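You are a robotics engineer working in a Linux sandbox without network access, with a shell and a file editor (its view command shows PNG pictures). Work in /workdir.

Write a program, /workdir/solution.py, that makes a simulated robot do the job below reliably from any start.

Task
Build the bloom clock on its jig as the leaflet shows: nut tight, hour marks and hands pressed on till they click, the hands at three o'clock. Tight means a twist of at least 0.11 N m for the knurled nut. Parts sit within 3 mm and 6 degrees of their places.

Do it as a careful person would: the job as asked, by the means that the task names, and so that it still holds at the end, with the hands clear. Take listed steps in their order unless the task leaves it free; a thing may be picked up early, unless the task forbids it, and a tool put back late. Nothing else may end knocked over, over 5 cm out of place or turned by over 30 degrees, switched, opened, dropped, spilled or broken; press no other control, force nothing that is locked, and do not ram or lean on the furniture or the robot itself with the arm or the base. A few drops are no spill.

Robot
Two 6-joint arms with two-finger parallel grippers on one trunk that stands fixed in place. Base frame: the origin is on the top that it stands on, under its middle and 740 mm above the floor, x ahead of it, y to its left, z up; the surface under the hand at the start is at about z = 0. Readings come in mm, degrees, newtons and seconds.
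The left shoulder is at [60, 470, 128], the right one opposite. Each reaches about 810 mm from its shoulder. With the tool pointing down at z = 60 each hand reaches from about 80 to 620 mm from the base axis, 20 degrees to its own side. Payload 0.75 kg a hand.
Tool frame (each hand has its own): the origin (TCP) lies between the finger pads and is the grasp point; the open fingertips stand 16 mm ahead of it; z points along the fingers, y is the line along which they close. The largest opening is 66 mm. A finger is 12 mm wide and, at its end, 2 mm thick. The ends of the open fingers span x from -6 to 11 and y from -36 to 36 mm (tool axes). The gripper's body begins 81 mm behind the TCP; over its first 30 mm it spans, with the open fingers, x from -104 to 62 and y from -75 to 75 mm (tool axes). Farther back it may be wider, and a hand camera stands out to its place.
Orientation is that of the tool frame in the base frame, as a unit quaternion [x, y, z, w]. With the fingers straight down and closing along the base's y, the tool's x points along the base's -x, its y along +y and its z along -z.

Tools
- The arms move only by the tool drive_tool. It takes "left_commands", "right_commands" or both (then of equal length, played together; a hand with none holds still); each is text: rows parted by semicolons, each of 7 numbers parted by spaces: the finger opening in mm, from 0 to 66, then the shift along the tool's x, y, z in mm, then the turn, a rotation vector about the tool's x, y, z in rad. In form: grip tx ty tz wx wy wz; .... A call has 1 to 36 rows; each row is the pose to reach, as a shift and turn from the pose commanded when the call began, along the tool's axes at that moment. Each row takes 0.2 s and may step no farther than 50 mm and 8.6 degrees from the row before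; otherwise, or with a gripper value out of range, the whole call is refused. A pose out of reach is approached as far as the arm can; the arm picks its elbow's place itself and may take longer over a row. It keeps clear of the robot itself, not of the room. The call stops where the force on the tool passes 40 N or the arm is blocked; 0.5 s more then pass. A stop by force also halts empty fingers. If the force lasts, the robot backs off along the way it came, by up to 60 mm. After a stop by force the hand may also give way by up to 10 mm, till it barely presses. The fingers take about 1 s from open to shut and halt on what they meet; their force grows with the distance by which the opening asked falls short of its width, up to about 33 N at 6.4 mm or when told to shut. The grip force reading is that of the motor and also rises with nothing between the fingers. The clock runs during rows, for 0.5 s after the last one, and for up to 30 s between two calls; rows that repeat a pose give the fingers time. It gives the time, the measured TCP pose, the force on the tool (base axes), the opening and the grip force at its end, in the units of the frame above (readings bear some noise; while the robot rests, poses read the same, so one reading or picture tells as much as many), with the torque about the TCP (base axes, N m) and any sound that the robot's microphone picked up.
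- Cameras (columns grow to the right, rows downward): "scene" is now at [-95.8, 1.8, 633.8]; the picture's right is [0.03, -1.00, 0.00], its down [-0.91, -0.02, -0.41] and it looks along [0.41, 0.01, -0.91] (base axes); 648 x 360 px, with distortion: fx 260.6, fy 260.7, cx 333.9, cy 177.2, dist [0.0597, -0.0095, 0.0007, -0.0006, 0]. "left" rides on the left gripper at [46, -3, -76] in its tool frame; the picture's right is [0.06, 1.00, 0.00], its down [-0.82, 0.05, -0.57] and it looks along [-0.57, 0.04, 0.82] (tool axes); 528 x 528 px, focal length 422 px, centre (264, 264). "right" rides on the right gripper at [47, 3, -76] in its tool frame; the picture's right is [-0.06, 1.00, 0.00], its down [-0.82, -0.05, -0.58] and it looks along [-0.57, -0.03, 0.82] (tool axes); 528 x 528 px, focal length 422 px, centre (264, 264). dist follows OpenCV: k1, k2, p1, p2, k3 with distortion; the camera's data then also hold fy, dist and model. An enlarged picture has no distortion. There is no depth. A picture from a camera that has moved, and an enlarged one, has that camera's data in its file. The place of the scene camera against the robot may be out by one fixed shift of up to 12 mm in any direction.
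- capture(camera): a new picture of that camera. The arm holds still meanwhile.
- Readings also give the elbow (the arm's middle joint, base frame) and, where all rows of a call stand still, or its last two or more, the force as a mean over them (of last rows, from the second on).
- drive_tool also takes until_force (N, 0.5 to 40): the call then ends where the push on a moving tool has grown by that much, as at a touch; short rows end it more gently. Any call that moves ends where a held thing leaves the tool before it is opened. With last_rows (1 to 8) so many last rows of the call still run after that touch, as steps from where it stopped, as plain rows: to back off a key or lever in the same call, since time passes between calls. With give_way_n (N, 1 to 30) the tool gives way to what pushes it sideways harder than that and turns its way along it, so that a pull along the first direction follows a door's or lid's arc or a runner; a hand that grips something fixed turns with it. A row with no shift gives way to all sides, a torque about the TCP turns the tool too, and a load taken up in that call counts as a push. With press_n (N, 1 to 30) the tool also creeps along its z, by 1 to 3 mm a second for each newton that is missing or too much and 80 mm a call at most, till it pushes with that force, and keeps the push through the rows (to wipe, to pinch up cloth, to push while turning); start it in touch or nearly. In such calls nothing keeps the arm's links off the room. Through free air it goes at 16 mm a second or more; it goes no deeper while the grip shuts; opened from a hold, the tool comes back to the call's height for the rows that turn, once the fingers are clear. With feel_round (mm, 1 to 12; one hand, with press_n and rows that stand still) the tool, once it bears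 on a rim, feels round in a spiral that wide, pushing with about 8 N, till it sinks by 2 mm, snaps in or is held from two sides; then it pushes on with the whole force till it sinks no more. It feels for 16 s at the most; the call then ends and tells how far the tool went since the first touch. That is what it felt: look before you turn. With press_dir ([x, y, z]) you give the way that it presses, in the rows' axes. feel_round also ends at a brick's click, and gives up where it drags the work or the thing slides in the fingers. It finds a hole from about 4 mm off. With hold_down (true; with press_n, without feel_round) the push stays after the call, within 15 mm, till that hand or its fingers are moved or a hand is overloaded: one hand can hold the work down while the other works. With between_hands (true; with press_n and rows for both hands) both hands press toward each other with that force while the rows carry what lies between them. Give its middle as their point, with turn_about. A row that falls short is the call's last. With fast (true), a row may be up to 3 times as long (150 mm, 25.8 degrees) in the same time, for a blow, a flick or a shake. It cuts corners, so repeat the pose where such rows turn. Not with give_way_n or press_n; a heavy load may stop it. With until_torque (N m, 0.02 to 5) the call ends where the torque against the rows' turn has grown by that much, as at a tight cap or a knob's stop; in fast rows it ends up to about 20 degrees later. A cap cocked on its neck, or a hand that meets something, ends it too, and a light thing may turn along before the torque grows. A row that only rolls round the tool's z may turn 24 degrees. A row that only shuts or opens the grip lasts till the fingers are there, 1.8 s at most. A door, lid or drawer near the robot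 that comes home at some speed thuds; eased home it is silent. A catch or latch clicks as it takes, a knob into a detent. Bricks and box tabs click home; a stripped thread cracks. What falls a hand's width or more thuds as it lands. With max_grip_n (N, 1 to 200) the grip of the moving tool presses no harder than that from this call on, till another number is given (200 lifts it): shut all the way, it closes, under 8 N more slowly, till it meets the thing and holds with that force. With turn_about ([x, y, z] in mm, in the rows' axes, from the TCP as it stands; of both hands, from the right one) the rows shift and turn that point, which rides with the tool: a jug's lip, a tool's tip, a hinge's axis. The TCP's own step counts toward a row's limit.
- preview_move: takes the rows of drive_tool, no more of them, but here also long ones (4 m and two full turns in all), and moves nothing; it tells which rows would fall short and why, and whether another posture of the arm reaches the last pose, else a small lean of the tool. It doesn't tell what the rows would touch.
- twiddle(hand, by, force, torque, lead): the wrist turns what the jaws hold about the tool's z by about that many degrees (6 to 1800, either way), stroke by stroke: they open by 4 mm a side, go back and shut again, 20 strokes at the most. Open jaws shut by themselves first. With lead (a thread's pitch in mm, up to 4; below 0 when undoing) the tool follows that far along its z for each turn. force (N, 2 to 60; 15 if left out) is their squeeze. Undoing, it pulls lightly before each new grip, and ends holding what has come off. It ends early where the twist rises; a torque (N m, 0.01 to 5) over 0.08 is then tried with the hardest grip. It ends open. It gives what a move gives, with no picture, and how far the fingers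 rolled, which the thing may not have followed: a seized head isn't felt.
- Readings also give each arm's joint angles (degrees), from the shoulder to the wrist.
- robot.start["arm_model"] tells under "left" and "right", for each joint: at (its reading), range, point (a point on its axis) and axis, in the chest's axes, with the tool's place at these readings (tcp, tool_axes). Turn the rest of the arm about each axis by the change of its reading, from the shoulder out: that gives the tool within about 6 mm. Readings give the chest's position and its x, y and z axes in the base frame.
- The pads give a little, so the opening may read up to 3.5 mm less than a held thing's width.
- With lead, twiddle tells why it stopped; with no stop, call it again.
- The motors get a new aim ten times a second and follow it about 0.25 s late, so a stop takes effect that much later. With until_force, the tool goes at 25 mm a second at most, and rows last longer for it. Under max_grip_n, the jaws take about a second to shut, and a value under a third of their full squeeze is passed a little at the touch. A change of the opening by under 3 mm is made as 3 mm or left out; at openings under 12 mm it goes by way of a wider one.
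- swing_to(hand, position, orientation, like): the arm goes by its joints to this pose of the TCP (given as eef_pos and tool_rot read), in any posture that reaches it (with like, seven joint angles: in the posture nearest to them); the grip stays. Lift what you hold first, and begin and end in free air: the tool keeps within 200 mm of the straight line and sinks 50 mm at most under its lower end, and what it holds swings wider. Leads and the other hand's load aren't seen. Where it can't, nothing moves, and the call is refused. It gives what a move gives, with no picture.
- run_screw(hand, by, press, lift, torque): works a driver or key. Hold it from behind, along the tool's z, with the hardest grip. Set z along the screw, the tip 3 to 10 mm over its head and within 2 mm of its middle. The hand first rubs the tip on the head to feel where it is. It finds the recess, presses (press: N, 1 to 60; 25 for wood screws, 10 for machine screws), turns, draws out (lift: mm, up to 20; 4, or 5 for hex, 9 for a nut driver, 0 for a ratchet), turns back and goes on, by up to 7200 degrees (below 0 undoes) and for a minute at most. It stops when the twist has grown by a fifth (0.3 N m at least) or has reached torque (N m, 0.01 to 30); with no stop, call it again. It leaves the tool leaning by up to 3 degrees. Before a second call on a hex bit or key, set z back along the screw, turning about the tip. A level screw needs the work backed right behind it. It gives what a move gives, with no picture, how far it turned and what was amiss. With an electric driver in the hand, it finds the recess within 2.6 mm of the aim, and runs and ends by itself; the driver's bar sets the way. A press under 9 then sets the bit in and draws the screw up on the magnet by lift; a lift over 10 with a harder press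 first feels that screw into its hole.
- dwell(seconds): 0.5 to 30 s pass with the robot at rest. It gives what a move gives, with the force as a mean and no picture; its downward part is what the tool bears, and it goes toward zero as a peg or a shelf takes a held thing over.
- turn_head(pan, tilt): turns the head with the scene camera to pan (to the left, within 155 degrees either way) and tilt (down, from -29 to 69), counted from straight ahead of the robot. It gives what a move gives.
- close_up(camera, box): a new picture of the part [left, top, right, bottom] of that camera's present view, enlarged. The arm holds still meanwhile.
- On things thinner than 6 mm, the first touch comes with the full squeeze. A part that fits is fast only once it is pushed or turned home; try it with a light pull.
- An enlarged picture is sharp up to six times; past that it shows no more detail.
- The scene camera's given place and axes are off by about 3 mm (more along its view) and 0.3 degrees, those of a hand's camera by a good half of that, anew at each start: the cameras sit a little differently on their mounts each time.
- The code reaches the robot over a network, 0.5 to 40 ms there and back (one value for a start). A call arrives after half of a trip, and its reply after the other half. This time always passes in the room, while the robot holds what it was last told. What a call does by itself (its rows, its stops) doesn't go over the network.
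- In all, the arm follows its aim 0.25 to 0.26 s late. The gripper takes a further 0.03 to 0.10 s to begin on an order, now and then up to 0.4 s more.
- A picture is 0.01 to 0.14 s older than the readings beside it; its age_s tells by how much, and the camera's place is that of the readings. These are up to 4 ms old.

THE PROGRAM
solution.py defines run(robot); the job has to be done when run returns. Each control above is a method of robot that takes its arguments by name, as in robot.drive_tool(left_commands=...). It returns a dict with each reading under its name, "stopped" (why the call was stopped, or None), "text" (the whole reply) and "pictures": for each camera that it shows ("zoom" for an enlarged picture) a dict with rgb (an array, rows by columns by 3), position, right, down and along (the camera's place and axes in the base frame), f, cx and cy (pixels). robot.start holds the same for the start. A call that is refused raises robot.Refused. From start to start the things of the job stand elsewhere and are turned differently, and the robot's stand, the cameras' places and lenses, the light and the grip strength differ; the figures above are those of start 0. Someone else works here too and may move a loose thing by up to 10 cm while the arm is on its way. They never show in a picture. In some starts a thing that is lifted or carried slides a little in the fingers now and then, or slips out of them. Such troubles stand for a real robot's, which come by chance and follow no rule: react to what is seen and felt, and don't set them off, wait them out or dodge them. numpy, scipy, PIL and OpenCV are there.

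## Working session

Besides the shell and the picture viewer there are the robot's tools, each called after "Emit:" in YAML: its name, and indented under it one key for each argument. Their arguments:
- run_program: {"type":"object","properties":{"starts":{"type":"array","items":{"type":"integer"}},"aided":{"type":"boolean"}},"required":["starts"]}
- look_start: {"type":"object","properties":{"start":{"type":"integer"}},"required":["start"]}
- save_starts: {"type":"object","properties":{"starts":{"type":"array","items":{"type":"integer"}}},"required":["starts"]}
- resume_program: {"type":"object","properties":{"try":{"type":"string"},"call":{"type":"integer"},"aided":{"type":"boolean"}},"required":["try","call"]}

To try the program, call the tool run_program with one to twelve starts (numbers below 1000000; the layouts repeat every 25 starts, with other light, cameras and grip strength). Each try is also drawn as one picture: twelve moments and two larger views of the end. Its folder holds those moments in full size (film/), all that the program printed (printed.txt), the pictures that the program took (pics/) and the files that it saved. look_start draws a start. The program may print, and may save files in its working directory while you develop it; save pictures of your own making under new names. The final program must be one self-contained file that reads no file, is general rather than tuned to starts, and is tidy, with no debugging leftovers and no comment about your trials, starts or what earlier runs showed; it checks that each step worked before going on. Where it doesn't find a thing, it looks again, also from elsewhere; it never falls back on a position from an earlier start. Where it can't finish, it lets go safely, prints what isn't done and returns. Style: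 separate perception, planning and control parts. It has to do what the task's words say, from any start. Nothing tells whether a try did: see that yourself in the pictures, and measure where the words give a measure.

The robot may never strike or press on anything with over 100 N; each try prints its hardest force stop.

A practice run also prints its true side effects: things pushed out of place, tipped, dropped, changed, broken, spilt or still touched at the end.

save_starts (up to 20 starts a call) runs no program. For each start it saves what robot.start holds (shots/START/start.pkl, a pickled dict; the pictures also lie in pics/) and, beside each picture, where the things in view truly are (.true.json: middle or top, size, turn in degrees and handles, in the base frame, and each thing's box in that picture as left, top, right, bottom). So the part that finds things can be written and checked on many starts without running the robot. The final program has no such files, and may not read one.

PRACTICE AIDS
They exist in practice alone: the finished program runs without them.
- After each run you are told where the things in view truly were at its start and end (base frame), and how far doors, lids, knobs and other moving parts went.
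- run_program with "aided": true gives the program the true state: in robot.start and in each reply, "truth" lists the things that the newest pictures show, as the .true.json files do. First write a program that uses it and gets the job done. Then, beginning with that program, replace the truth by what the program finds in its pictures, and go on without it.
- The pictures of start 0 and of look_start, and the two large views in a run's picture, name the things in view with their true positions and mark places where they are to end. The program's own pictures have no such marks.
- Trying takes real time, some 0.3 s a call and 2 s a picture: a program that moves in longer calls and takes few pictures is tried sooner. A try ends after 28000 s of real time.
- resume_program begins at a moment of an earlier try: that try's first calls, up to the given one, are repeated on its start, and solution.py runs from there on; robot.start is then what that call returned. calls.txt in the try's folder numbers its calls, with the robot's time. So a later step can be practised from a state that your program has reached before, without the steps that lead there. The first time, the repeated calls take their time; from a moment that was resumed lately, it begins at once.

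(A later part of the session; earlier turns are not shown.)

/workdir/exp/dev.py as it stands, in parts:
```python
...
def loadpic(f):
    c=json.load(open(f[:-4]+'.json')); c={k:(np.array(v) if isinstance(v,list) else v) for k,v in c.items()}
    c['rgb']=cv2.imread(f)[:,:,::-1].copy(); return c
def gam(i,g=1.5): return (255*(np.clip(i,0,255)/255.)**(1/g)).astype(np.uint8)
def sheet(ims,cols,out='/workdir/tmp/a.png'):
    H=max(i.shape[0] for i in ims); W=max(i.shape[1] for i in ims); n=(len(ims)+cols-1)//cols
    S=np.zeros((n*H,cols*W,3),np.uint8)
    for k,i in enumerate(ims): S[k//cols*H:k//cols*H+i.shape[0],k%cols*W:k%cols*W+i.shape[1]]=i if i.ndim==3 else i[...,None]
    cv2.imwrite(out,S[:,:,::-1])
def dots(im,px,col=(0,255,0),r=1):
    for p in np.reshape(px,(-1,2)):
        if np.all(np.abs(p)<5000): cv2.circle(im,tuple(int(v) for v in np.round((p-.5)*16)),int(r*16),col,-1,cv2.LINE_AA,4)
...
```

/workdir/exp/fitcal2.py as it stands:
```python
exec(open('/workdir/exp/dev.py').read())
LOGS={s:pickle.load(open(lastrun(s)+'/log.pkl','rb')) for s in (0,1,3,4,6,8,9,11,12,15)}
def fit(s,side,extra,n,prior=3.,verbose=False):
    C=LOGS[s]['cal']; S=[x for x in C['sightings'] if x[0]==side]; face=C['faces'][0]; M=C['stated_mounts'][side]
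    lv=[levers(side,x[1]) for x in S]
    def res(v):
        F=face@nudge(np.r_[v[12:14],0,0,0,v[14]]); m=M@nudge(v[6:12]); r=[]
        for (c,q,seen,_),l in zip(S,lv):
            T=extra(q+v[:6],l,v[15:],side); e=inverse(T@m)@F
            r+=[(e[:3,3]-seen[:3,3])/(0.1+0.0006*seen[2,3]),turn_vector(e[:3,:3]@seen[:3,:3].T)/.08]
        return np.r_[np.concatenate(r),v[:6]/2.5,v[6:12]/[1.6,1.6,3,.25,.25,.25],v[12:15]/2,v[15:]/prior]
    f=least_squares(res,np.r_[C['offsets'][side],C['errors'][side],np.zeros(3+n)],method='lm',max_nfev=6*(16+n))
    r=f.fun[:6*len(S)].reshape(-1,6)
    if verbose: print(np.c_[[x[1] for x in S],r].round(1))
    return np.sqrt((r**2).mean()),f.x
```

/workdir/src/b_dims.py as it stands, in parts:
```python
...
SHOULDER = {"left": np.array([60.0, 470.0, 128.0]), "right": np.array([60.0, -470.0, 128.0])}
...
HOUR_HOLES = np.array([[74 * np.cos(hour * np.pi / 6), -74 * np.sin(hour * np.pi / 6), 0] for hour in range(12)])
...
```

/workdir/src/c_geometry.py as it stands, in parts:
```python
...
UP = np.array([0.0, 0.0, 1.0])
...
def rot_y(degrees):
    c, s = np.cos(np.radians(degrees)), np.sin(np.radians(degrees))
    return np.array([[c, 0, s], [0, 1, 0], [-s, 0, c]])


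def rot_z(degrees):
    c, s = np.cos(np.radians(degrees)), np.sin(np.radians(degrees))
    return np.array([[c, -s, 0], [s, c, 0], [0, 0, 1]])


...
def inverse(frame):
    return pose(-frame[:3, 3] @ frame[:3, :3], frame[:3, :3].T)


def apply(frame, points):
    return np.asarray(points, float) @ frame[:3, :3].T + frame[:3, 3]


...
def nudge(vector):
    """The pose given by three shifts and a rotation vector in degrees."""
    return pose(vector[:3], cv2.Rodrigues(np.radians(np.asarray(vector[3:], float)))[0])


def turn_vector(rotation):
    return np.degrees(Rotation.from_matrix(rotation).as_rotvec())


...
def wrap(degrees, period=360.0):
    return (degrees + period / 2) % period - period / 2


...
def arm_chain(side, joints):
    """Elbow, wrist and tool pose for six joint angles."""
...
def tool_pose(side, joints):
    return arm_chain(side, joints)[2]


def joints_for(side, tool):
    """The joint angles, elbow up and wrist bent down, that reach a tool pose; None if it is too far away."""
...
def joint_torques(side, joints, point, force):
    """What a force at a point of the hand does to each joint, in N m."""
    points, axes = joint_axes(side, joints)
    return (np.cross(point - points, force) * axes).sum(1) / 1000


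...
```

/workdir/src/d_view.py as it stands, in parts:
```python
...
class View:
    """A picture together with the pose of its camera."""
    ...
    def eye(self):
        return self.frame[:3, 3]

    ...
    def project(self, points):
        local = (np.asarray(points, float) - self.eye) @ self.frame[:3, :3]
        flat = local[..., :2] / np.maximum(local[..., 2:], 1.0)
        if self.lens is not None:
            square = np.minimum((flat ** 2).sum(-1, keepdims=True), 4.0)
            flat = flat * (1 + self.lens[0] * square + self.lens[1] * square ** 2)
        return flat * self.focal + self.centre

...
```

```bash
cd /workdir; cat >> exp/fitcal2.py <<'E'
def levers(side,q,cx=0.):
    e,w,T=arm_chain(side,q); up=SHOULDER[side]+rot_z(q[0])@rot_y(q[1])@[20.7,0,226.5]
    f=lambda p,m:joint_torques(side,q,p,-UP*9.81*m)
    return f(up,.8)*[0,1,0,0,0,0]+(f(e+(w-e)*.35,.79)+f(e+(w-e)*.84,.32))*[0,1,1,0,0,0]+f(apply(T,[cx,0,-95]),1.1)
E
cat > tmp/t.py <<'E'
exec(open('/workdir/exp/fitcal2.py').read())
for s in (0,4,6,8,11):
  for side in SHOULDER:
    R={'lin':fit(s,side,lambda q,l,v,sd:tool_pose(sd,q+np.r_[0,v,0]*l),4,1),
       'tanh':fit(s,side,lambda q,l,v,sd:tool_pose(sd,q+np.r_[0,v,0]*np.tanh(l/[1,1,1,.1,.1,1])),4,1),
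       'both':fit(s,side,lambda q,l,v,sd:tool_pose(sd,q+np.r_[0,v[:4],0]*l+np.r_[0,v[4:],0]*np.tanh(l/[1,1,1,.1,.1,1])),8,1)}
    print(s,side,{k:round(float(r[0]),2) for k,r in R.items()},R['both'][1][15:])
print(np.array([levers('left',x[1]) for x in LOGS[8]['cal']['sightings'] if x[0]=='left']))
E
python3 tmp/t.py; cd runs/017_start8/pics; ls *zoom.png | sed -n 15,30p | tr '\n' ' '
```

```text
0 left {'lin': 1.43, 'tanh': 1.62, 'both': 1.31} [-0.03 -0.1  -0.24 -0.36  0.21  0.22 -0.1  -0.01]
0 right {'lin': 0.95, 'tanh': 0.99, 'both': 0.88} [-0.01 -0.06 -0.02  0.17 -0.01 -0.09  0.01 -0.08]
4 left {'lin': 1.49, 'tanh': 1.49, 'both': 1.46} [-0.02  0.01  0.07 -0.16  0.14 -0.08  0.    0.06]
4 right {'lin': 0.91, 'tanh': 0.92, 'both': 0.85} [ 0.01  0.02  0.16 -0.1  -0.1  -0.04 -0.12 -0.03]
6 left {'lin': 1.88, 'tanh': 1.86, 'both': 1.73} [-0.01  0.04  0.3   0.27  0.2  -0.1  -0.01 -0.12]
6 right {'lin': 1.1, 'tanh': 1.23, 'both': 1.09} [ 0.    0.01 -0.19 -0.22 -0.02  0.   -0.05  0.01]
8 left {'lin': 2.99, 'tanh': 2.88, 'both': 2.51} [-0.06 -0.04  0.39 -0.53  0.63  0.02 -0.1   0.1 ]
8 right {'lin': 1.1, 'tanh': 1.13, 'both': 1.06} [-0.    0.04  0.03 -0.27  0.05 -0.    0.    0.07]
11 left {'lin': 1.15, 'tanh': 1.39, 'both': 1.1} [ 0.04 -0.05  0.41  0.06 -0.13  0.03 -0.07 -0.03]
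11 right {'lin': 0.76, 'tanh': 0.73, 'both': 0.72} [ 0.    0.06 -0.01 -0.03  0.74 -0.06  0.02 -0.01]
[[ 0.    6.19  4.44 -0.01 -0.3   0.  ]
 [ 0.    2.47  4.77  0.83 -0.02  0.  ]
 [ 0.    3.06  4.68 -0.71 -0.11 -0.  ]
 [ 0.    2.73  4.75 -0.22  0.38 -0.  ]
 [ 0.   -0.8   4.85  0.08  0.76 -0.  ]
 [ 0.    1.03  5.05  0.65  0.19  0.  ]
 [ 0.    4.47  4.7  -0.41 -0.04 -0.  ]
 [ 0.    0.04  4.35 -0.71  0.17 -0.  ]
 [ 0.    1.61  5.31 -0.42  0.46  0.  ]
 [ 0.    6.08  4.31  0.37 -0.5  -0.  ]
 [ 0.    4.11  4.44  0.48 -0.07 -0.  ]
 [ 0.   -0.01  4.53  0.46 -0.22  0.  ]
 [ 0.    3.11  4.74 -0.13  0.59 -0.  ]]
021_zoom.png 022_zoom.png 023_zoom.png 024_zoom.png 027_zoom.png 032_zoom.png 037_zoom.png 042_zoom.png 047_zoom.png 052_zoom.png 057_zoom.png 062_zoom.png 067_zoom.png 072_zoom.png 077_zoom.png 082_zoom.png 
```

```bash
cd /workdir/runs/017_start8/pics; python3 - <<'E'
exec(open('/workdir/exp/dev.py').read())
fs=sorted(glob.glob('*_zoom.png'))
fs=[f for f in fs if int(f[:3])>=27][:13]
L=pickle.load(open('../log.pkl','rb')); S=[x for x in L['cal']['sightings'] if x[0]=='left']; ims=[]
M=L['cal']['stated_mounts']['left']
for f,x in zip(fs,S):
    p=loadpic(f); v=View(p,np.eye(4)); im=gam(v.rgb,1.3).copy(); dots(im,v.project(apply(x[2],HOUR_HOLES)),r=2); ims.append(cv2.resize(im,(352,352)))
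    d=inverse(tool_pose('left',x[1])@M)@v.stated; print(f,p.get('age_s'),round(p['f']),d[:3,3],turn_vector(d[:3,:3]),x[2][:3,3])
sheet(ims,5)
E
```

```text
027_zoom.png 0.028 577 [-0.77 -0.5  -0.08] [-0.1  -0.12  0.02] [ -7.93 -52.13 331.54]
032_zoom.png 0.03 790 [0.16 0.83 0.5 ] [-0.19 -0.02  0.01] [-21.25 -63.9  436.61]
037_zoom.png 0.023 733 [ 0.07 -0.41 -0.82] [ 0.04 -0.1  -0.05] [  7.78 -57.23 308.33]
042_zoom.png 0.03 1032 [ 0.58 -0.62 -0.63] [ 0.04 -0.09  0.07] [  6.8  -84.66 431.26]
047_zoom.png 0.045 1046 [ 0.53 -0.44 -0.07] [-0.02 -0.02  0.03] [ 22.07 -71.25 440.01]
052_zoom.png 0.046 755 [ 0.35 -0.64 -0.22] [ 0.01 -0.05  0.06] [  9.64 -65.98 314.91]
057_zoom.png 0.032 516 [-1.16  0.12 -0.27] [-0.05 -0.1   0.03] [-19.83 -42.89 215.43]
062_zoom.png 0.038 1051 [-0.26  0.89  0.12] [-0.12  0.02  0.05] [-20.7  -57.36 437.87]
067_zoom.png 0.03 544 [-0.21  0.77  0.37] [-0.14  0.04 -0.01] [-11.43 -16.65 226.57]
072_zoom.png 0.044 1056 [-0.54 -0.51  0.26] [-0.03 -0.07  0.03] [-21.8  -84.98 441.61]
077_zoom.png 0.016 545 [-1.04 -0.07  0.24] [-0.06 -0.07 -0.02] [-24.17 -37.5  227.59]
082_zoom.png 0.02 1041 [-0.96 -0.13  0.17] [-0.06 -0.11 -0.03] [-22.68 -76.37 433.55]
087_zoom.png 0.033 1076 [0.71 0.55 0.25] [-0.16  0.02 -0.04] [ -5.7  -54.29 448.79]
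```

View /workdir/tmp/a.png

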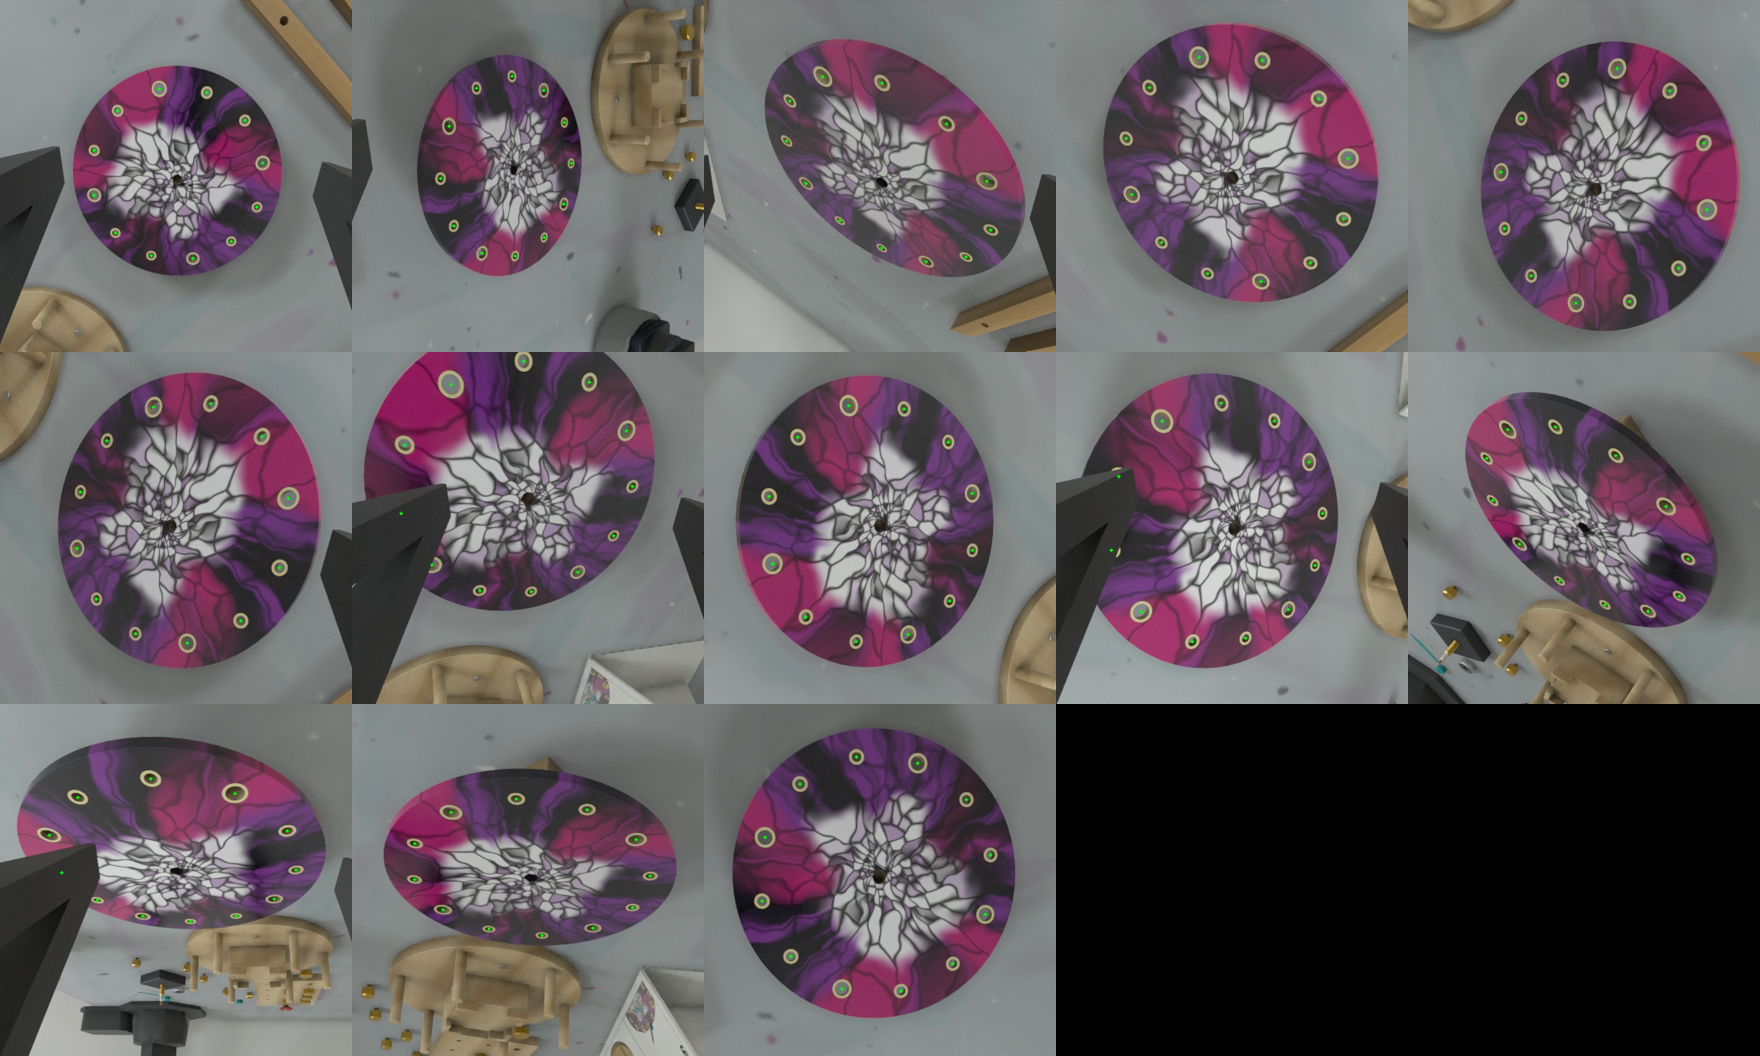

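```bash
cd /workdir; cat > tmp/t.py <<'E'
exec(open('/workdir/exp/fitcal2.py').read())
for s,side in ((8,'left'),(0,'left'),(6,'left'),(6,'right')):
    C=LOGS[s]['cal']; S=[x for x in C['sightings'] if x[0]==side]; face=C['faces'][0]; M=C['stated_mounts'][side]
    def deltas(v):
        F=face@nudge(v[6:12]); m=M@nudge(v[:6]); return np.array([wrap(joints_for(side,F@inverse(x[2])@inverse(m))-x[1]) for x in S])
    def res(v):
        d=deltas(v); return np.r_[((d-np.median(d,0))/.1).ravel(),v[:6]/[1.6,1.6,3,.25,.25,.25],v[6:]/[2,2,.3,.1,.1,1]]
    f=least_squares(res,np.r_[C['errors'][side],np.zeros(6)],loss='cauchy',max_nfev=30); d=deltas(f.x); print(s,side,np.median(d,0),f.x)
    print(np.c_[np.array([x[1] for x in S]).round(),d-np.median(d,0),[levers(side,x[1])[1:5] for x in S]])
E
python3 tmp/t.py
```

```text
8 left [ 1.32 -0.45 -0.05 -2.53  2.66 -2.04] [-1.22 -0.84  0.75 -0.22  0.01  0.03 -1.29  0.54  1.62  0.1  -0.15 -0.25]
[[ -52.      2.     76.      1.    117.     -1.      0.      0.     -0.02    0.01   -0.04    0.02    6.19    4.44   -0.01   -0.3 ]
 [  30.    -26.    113.    -48.     95.   -153.     -0.04    0.05   -0.04    0.12    0.11   -0.04    2.47    4.77    0.83   -0.02]
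 [-115.    -21.    128.     43.     75.   -150.      0.03   -0.      0.01   -0.01    0.      0.03    3.06    4.68   -0.71   -0.11]
 [ -90.    -24.     89.     12.     96.   -118.      0.02   -0.05    0.03   -0.08   -0.06    0.09    2.73    4.75   -0.22    0.38]
 [ -62.    -52.    110.     -5.     80.   -115.     -0.45   -0.09   -0.04   -0.05   -1.08   -0.08   -0.8     4.85    0.08    0.76]
 [ -17.    -39.    126.    -36.     81.    -48.      0.08    0.05   -0.04    0.      0.      0.15    1.03    5.05    0.65    0.19]
 [ -71.    -12.    115.     22.     78.     -5.     -0.05    0.11   -0.08    0.05    0.01   -0.03    4.47    4.7    -0.41   -0.04]
 [-107.    -41.    107.     47.    111.     52.     -0.33    0.      0.02    0.01    0.02   -0.38    0.04    4.35   -0.71    0.17]
 [ -64.    -36.    141.     35.     43.     79.      0.09   -0.04    0.03   -0.02   -0.2     0.      1.61    5.31   -0.42    0.46]
 [  19.      2.     90.    -21.    115.     89.      0.01    0.01    0.      0.05   -0.      0.04    6.08    4.31    0.37   -0.5 ]
 [ -13.    -12.    127.    -31.     66.    105.      0.05   -0.03    0.06   -0.02   -0.02    0.09    4.11    4.44    0.48   -0.07]
 [  52.    -43.    126.    -26.    110.    119.     -0.17   -0.04    0.03    0.03    0.09   -0.25   -0.01    4.53    0.46   -0.22]
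 [ -48.    -21.     80.      8.     90.    153.     -0.09    0.09   -0.12   -0.01    0.07   -0.13    3.11    4.74   -0.13    0.59]]
0 left [ 1.84 -0.29  0.9  -2.4   0.72 -4.54] [ 0.92  1.21  2.71 -0.22  0.05  0.02  2.17 -0.71 -2.72  0.08  0.37  0.31]
[[ -58.      3.     76.      1.    117.     -1.     -0.02   -0.03    0.08    0.06   -0.09    0.02    6.29    4.44   -0.01   -0.31]
 [   4.    -33.    133.    -50.     73.   -151.      0.01   -0.08    0.09   -0.05   -0.02   -0.03    1.69    4.96    0.81    0.01]
 [  47.      6.     80.    -53.    119.   -146.     -0.04    0.01    0.05    0.09    0.      0.      6.67    4.31    0.78   -0.28]
 [-121.    -22.    128.     42.     76.   -147.      0.13   -0.09   -0.03   -0.08    0.      0.23    2.93    4.71   -0.72   -0.1 ]
 [ -67.    -52.    110.     -6.     82.   -112.     -0.13    0.     -0.02   -0.05   -0.38   -0.08   -0.84    4.81    0.1     0.74]
 [  -6.    -42.    106.    -40.    111.    -47.      0.09    0.03    0.     -0.02   -0.05    0.04   -0.05    4.35    0.62    0.18]
 [ -77.    -11.    113.     22.     80.     -2.      0.06    0.05   -0.06    0.01    0.08   -0.02    4.59    4.71   -0.41   -0.06]
 [   1.     10.    104.    -34.    111.     43.      0.      0.1    -0.06    0.02    0.07    0.      6.57    3.7     0.54   -0.74]
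 [-112.    -41.    106.     47.    112.     55.     -0.02   -0.07    0.06    0.     -0.04   -0.07   -0.02    4.3    -0.69    0.18]
 [ -70.    -35.    140.     35.     44.     81.     -0.     -0.06    0.09   -0.     -0.14    0.02    1.73    5.31   -0.44    0.45]
 [  45.    -42.    124.    -26.    111.    120.     -0.24   -0.      0.      0.01    0.02   -0.33    0.01    4.52    0.46   -0.22]
 [ -13.    -29.    121.    -23.     73.    136.      0.03    0.01   -0.02    0.      0.07   -0.04    2.41    5.13    0.42    0.27]
 [ -54.    -21.     79.      7.     91.    156.      0.05    0.06   -0.04   -0.      0.05    0.04    3.09    4.69   -0.13    0.57]]
6 left [-2.03 -0.39 -0.49  5.28 -1.55  2.29] [ 0.67 -0.78 -2.17 -0.24  0.06  0.02 -0.71  5.99  6.27 -0.04 -0.11  0.33]
[[ -43.     -5.     89.      0.     92.     -0.     -0.07    0.05    0.      0.05    0.03   -0.18    5.61    4.9    -0.01    0.09]
 [ -76.    -16.     89.     22.     78.   -173.     -0.02    0.01    0.06    0.     -0.16   -0.01    4.22    5.15   -0.4     0.52]
 [  47.      3.     84.    -64.    107.   -162.      0.03   -0.06    0.01    0.13    0.07   -0.05    6.45    4.52    0.97   -0.11]
 [ -16.    -11.    131.    -68.     35.   -162.      0.03   -0.01   -0.     -0.02    0.      0.04    4.78    4.87    0.52   -0.03]
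 [-100.    -51.    132.     27.     78.   -111.     -0.04    0.13   -0.09   -0.06   -0.09   -0.1    -0.31    5.16   -0.49    0.36]
 [ -42.    -39.    136.     -3.     53.     -4.     -0.01    0.      0.01   -0.12   -0.17    0.02    1.32    5.36    0.05    0.56]
 [ -99.    -19.    109.     43.    110.      6.      0.      0.03    0.05    0.02    0.06    0.      3.18    4.45   -0.73   -0.29]
 [   8.    -58.    134.    -41.     91.     14.      0.45   -0.1    -0.02   -0.38   -0.18    0.3    -1.32    4.88    0.72    0.24]
 [  39.      5.     71.    -45.    112.    143.      0.03   -0.03    0.04    0.15    0.13    0.03    6.7     4.47    0.72   -0.04]
 [  76.    -39.    111.    -46.    119.    146.     -0.04   -0.03   -0.06    0.02    0.04   -0.29    0.24    4.29    0.68   -0.07]
 [ -92.    -11.    131.     64.     62.    147.      0.02   -0.03    0.03   -0.03   -0.03    0.14    4.32    4.43   -0.78   -0.3 ]
 [ -38.      1.     57.      0.     95.    148.     -0.17    0.22   -0.34    0.26    0.18   -0.14    6.25    4.63   -0.      0.5 ]
 [ -28.    -10.    120.    -28.     35.    162.      0.03    0.     -0.03   -0.06   -0.01    0.03    5.23    5.21    0.29    0.54]]
6 right [-2.65 -0.28  0.17  4.77  1.56  0.58] [ 0.22  0.62 -1.38 -0.34  0.05  0.03 -0.42 -0.21 -0.19  0.28  0.4  -0.4 ]
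[[  61.     12.     86.     -1.     50.      0.      0.     -0.04    0.06    0.02   -0.06   -0.05    8.57    5.38    0.01    0.59]
 [  34.     22.     57.     32.     64.   -162.     -0.01   -0.04    0.04    0.03    0.03    0.09    9.82    5.41   -0.52    0.61]
 [  57.     -6.     95.    -14.     39.   -101.      0.01    0.09   -0.16    0.02   -0.     -0.08    6.33    5.73    0.18    0.86]
 [  76.     -4.     61.    -26.    100.    -28.      0.16    0.05   -0.01   -0.29   -0.04    0.06    5.36    4.45    0.41    0.45]
 [  77.     10.    104.    -75.     38.    -11.      0.      0.01   -0.01   -0.19    0.09   -0.07    8.01    5.15    0.62   -0.07]
 [  10.     -1.     89.     53.    101.      6.     -0.11   -0.04    0.06    0.24    0.09    0.04    6.01    4.64   -0.89   -0.1 ]
 [  44.    -12.    117.     56.     46.     20.      0.07    0.02   -0.13    0.      0.      0.07    5.06    5.33   -0.66    0.21]
 [  42.     32.     57.     44.     78.     32.      0.08   -0.     -0.06   -0.      0.03    0.14   10.69    5.08   -0.77    0.18]
 [  72.     35.     60.    -22.     56.     34.     -0.01   -0.01    0.01   -0.14    0.04    0.     11.34    5.37    0.35    0.5 ]
 [  42.    -17.     85.     35.     79.     61.     -0.12    0.03    0.01    0.26   -0.07   -0.13    4.04    5.02   -0.59    0.58]
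 [  62.     26.     80.     22.     26.     78.     -0.01    0.01   -0.03    0.07   -0.01   -0.04   10.49    5.5    -0.17    0.77]
 [  71.     -5.     94.      3.     40.    102.      0.11    0.      0.     -0.19   -0.06    0.04    6.44    5.73   -0.04    0.89]
 [  76.     34.     67.    -42.     36.    162.     -0.04   -0.05    0.03   -0.01    0.02   -0.12   11.42    5.55    0.43    0.54]]
```

```bash
cd /workdir; ls; wc -l src/*.py; ls exp tmp | head -80
```

```text
__pycache__
build.sh
exp
pics
runs
sheet.py
shots
solution.py
src
start0
tmp
   14 src/a_head.py
   64 src/b_dims.py
  150 src/c_geometry.py
  168 src/d_view.py
   80 src/d_zedges.py
   88 src/e_face.py
  145 src/f_survey.py
   73 src/j_calibration.py
  141 src/k_bench.py
  107 src/l_plan.py
   76 src/m_arm.py
   56 src/n_cameras.py
   53 src/p_rig.py
 1215 total
exp:
base.py
calib.py
dev.py
e1.py
e10.py
e2.py
e3.py
e4.py
e5.py
e6.py
e7.py
e8.py
e9.py
fitcal.py
fitcal2.py
rings.py
vis.py

tmp:
a.png
b.png
cal0.pkl
cal3.pkl
cal8.pkl
leaf.png
mos10.pkl
mos13.pkl
mos16.pkl
mos2.pkl
mos5.pkl
mos7.pkl
parts.png
scenes0.png
scenes1.png
sv.py
t.py
```

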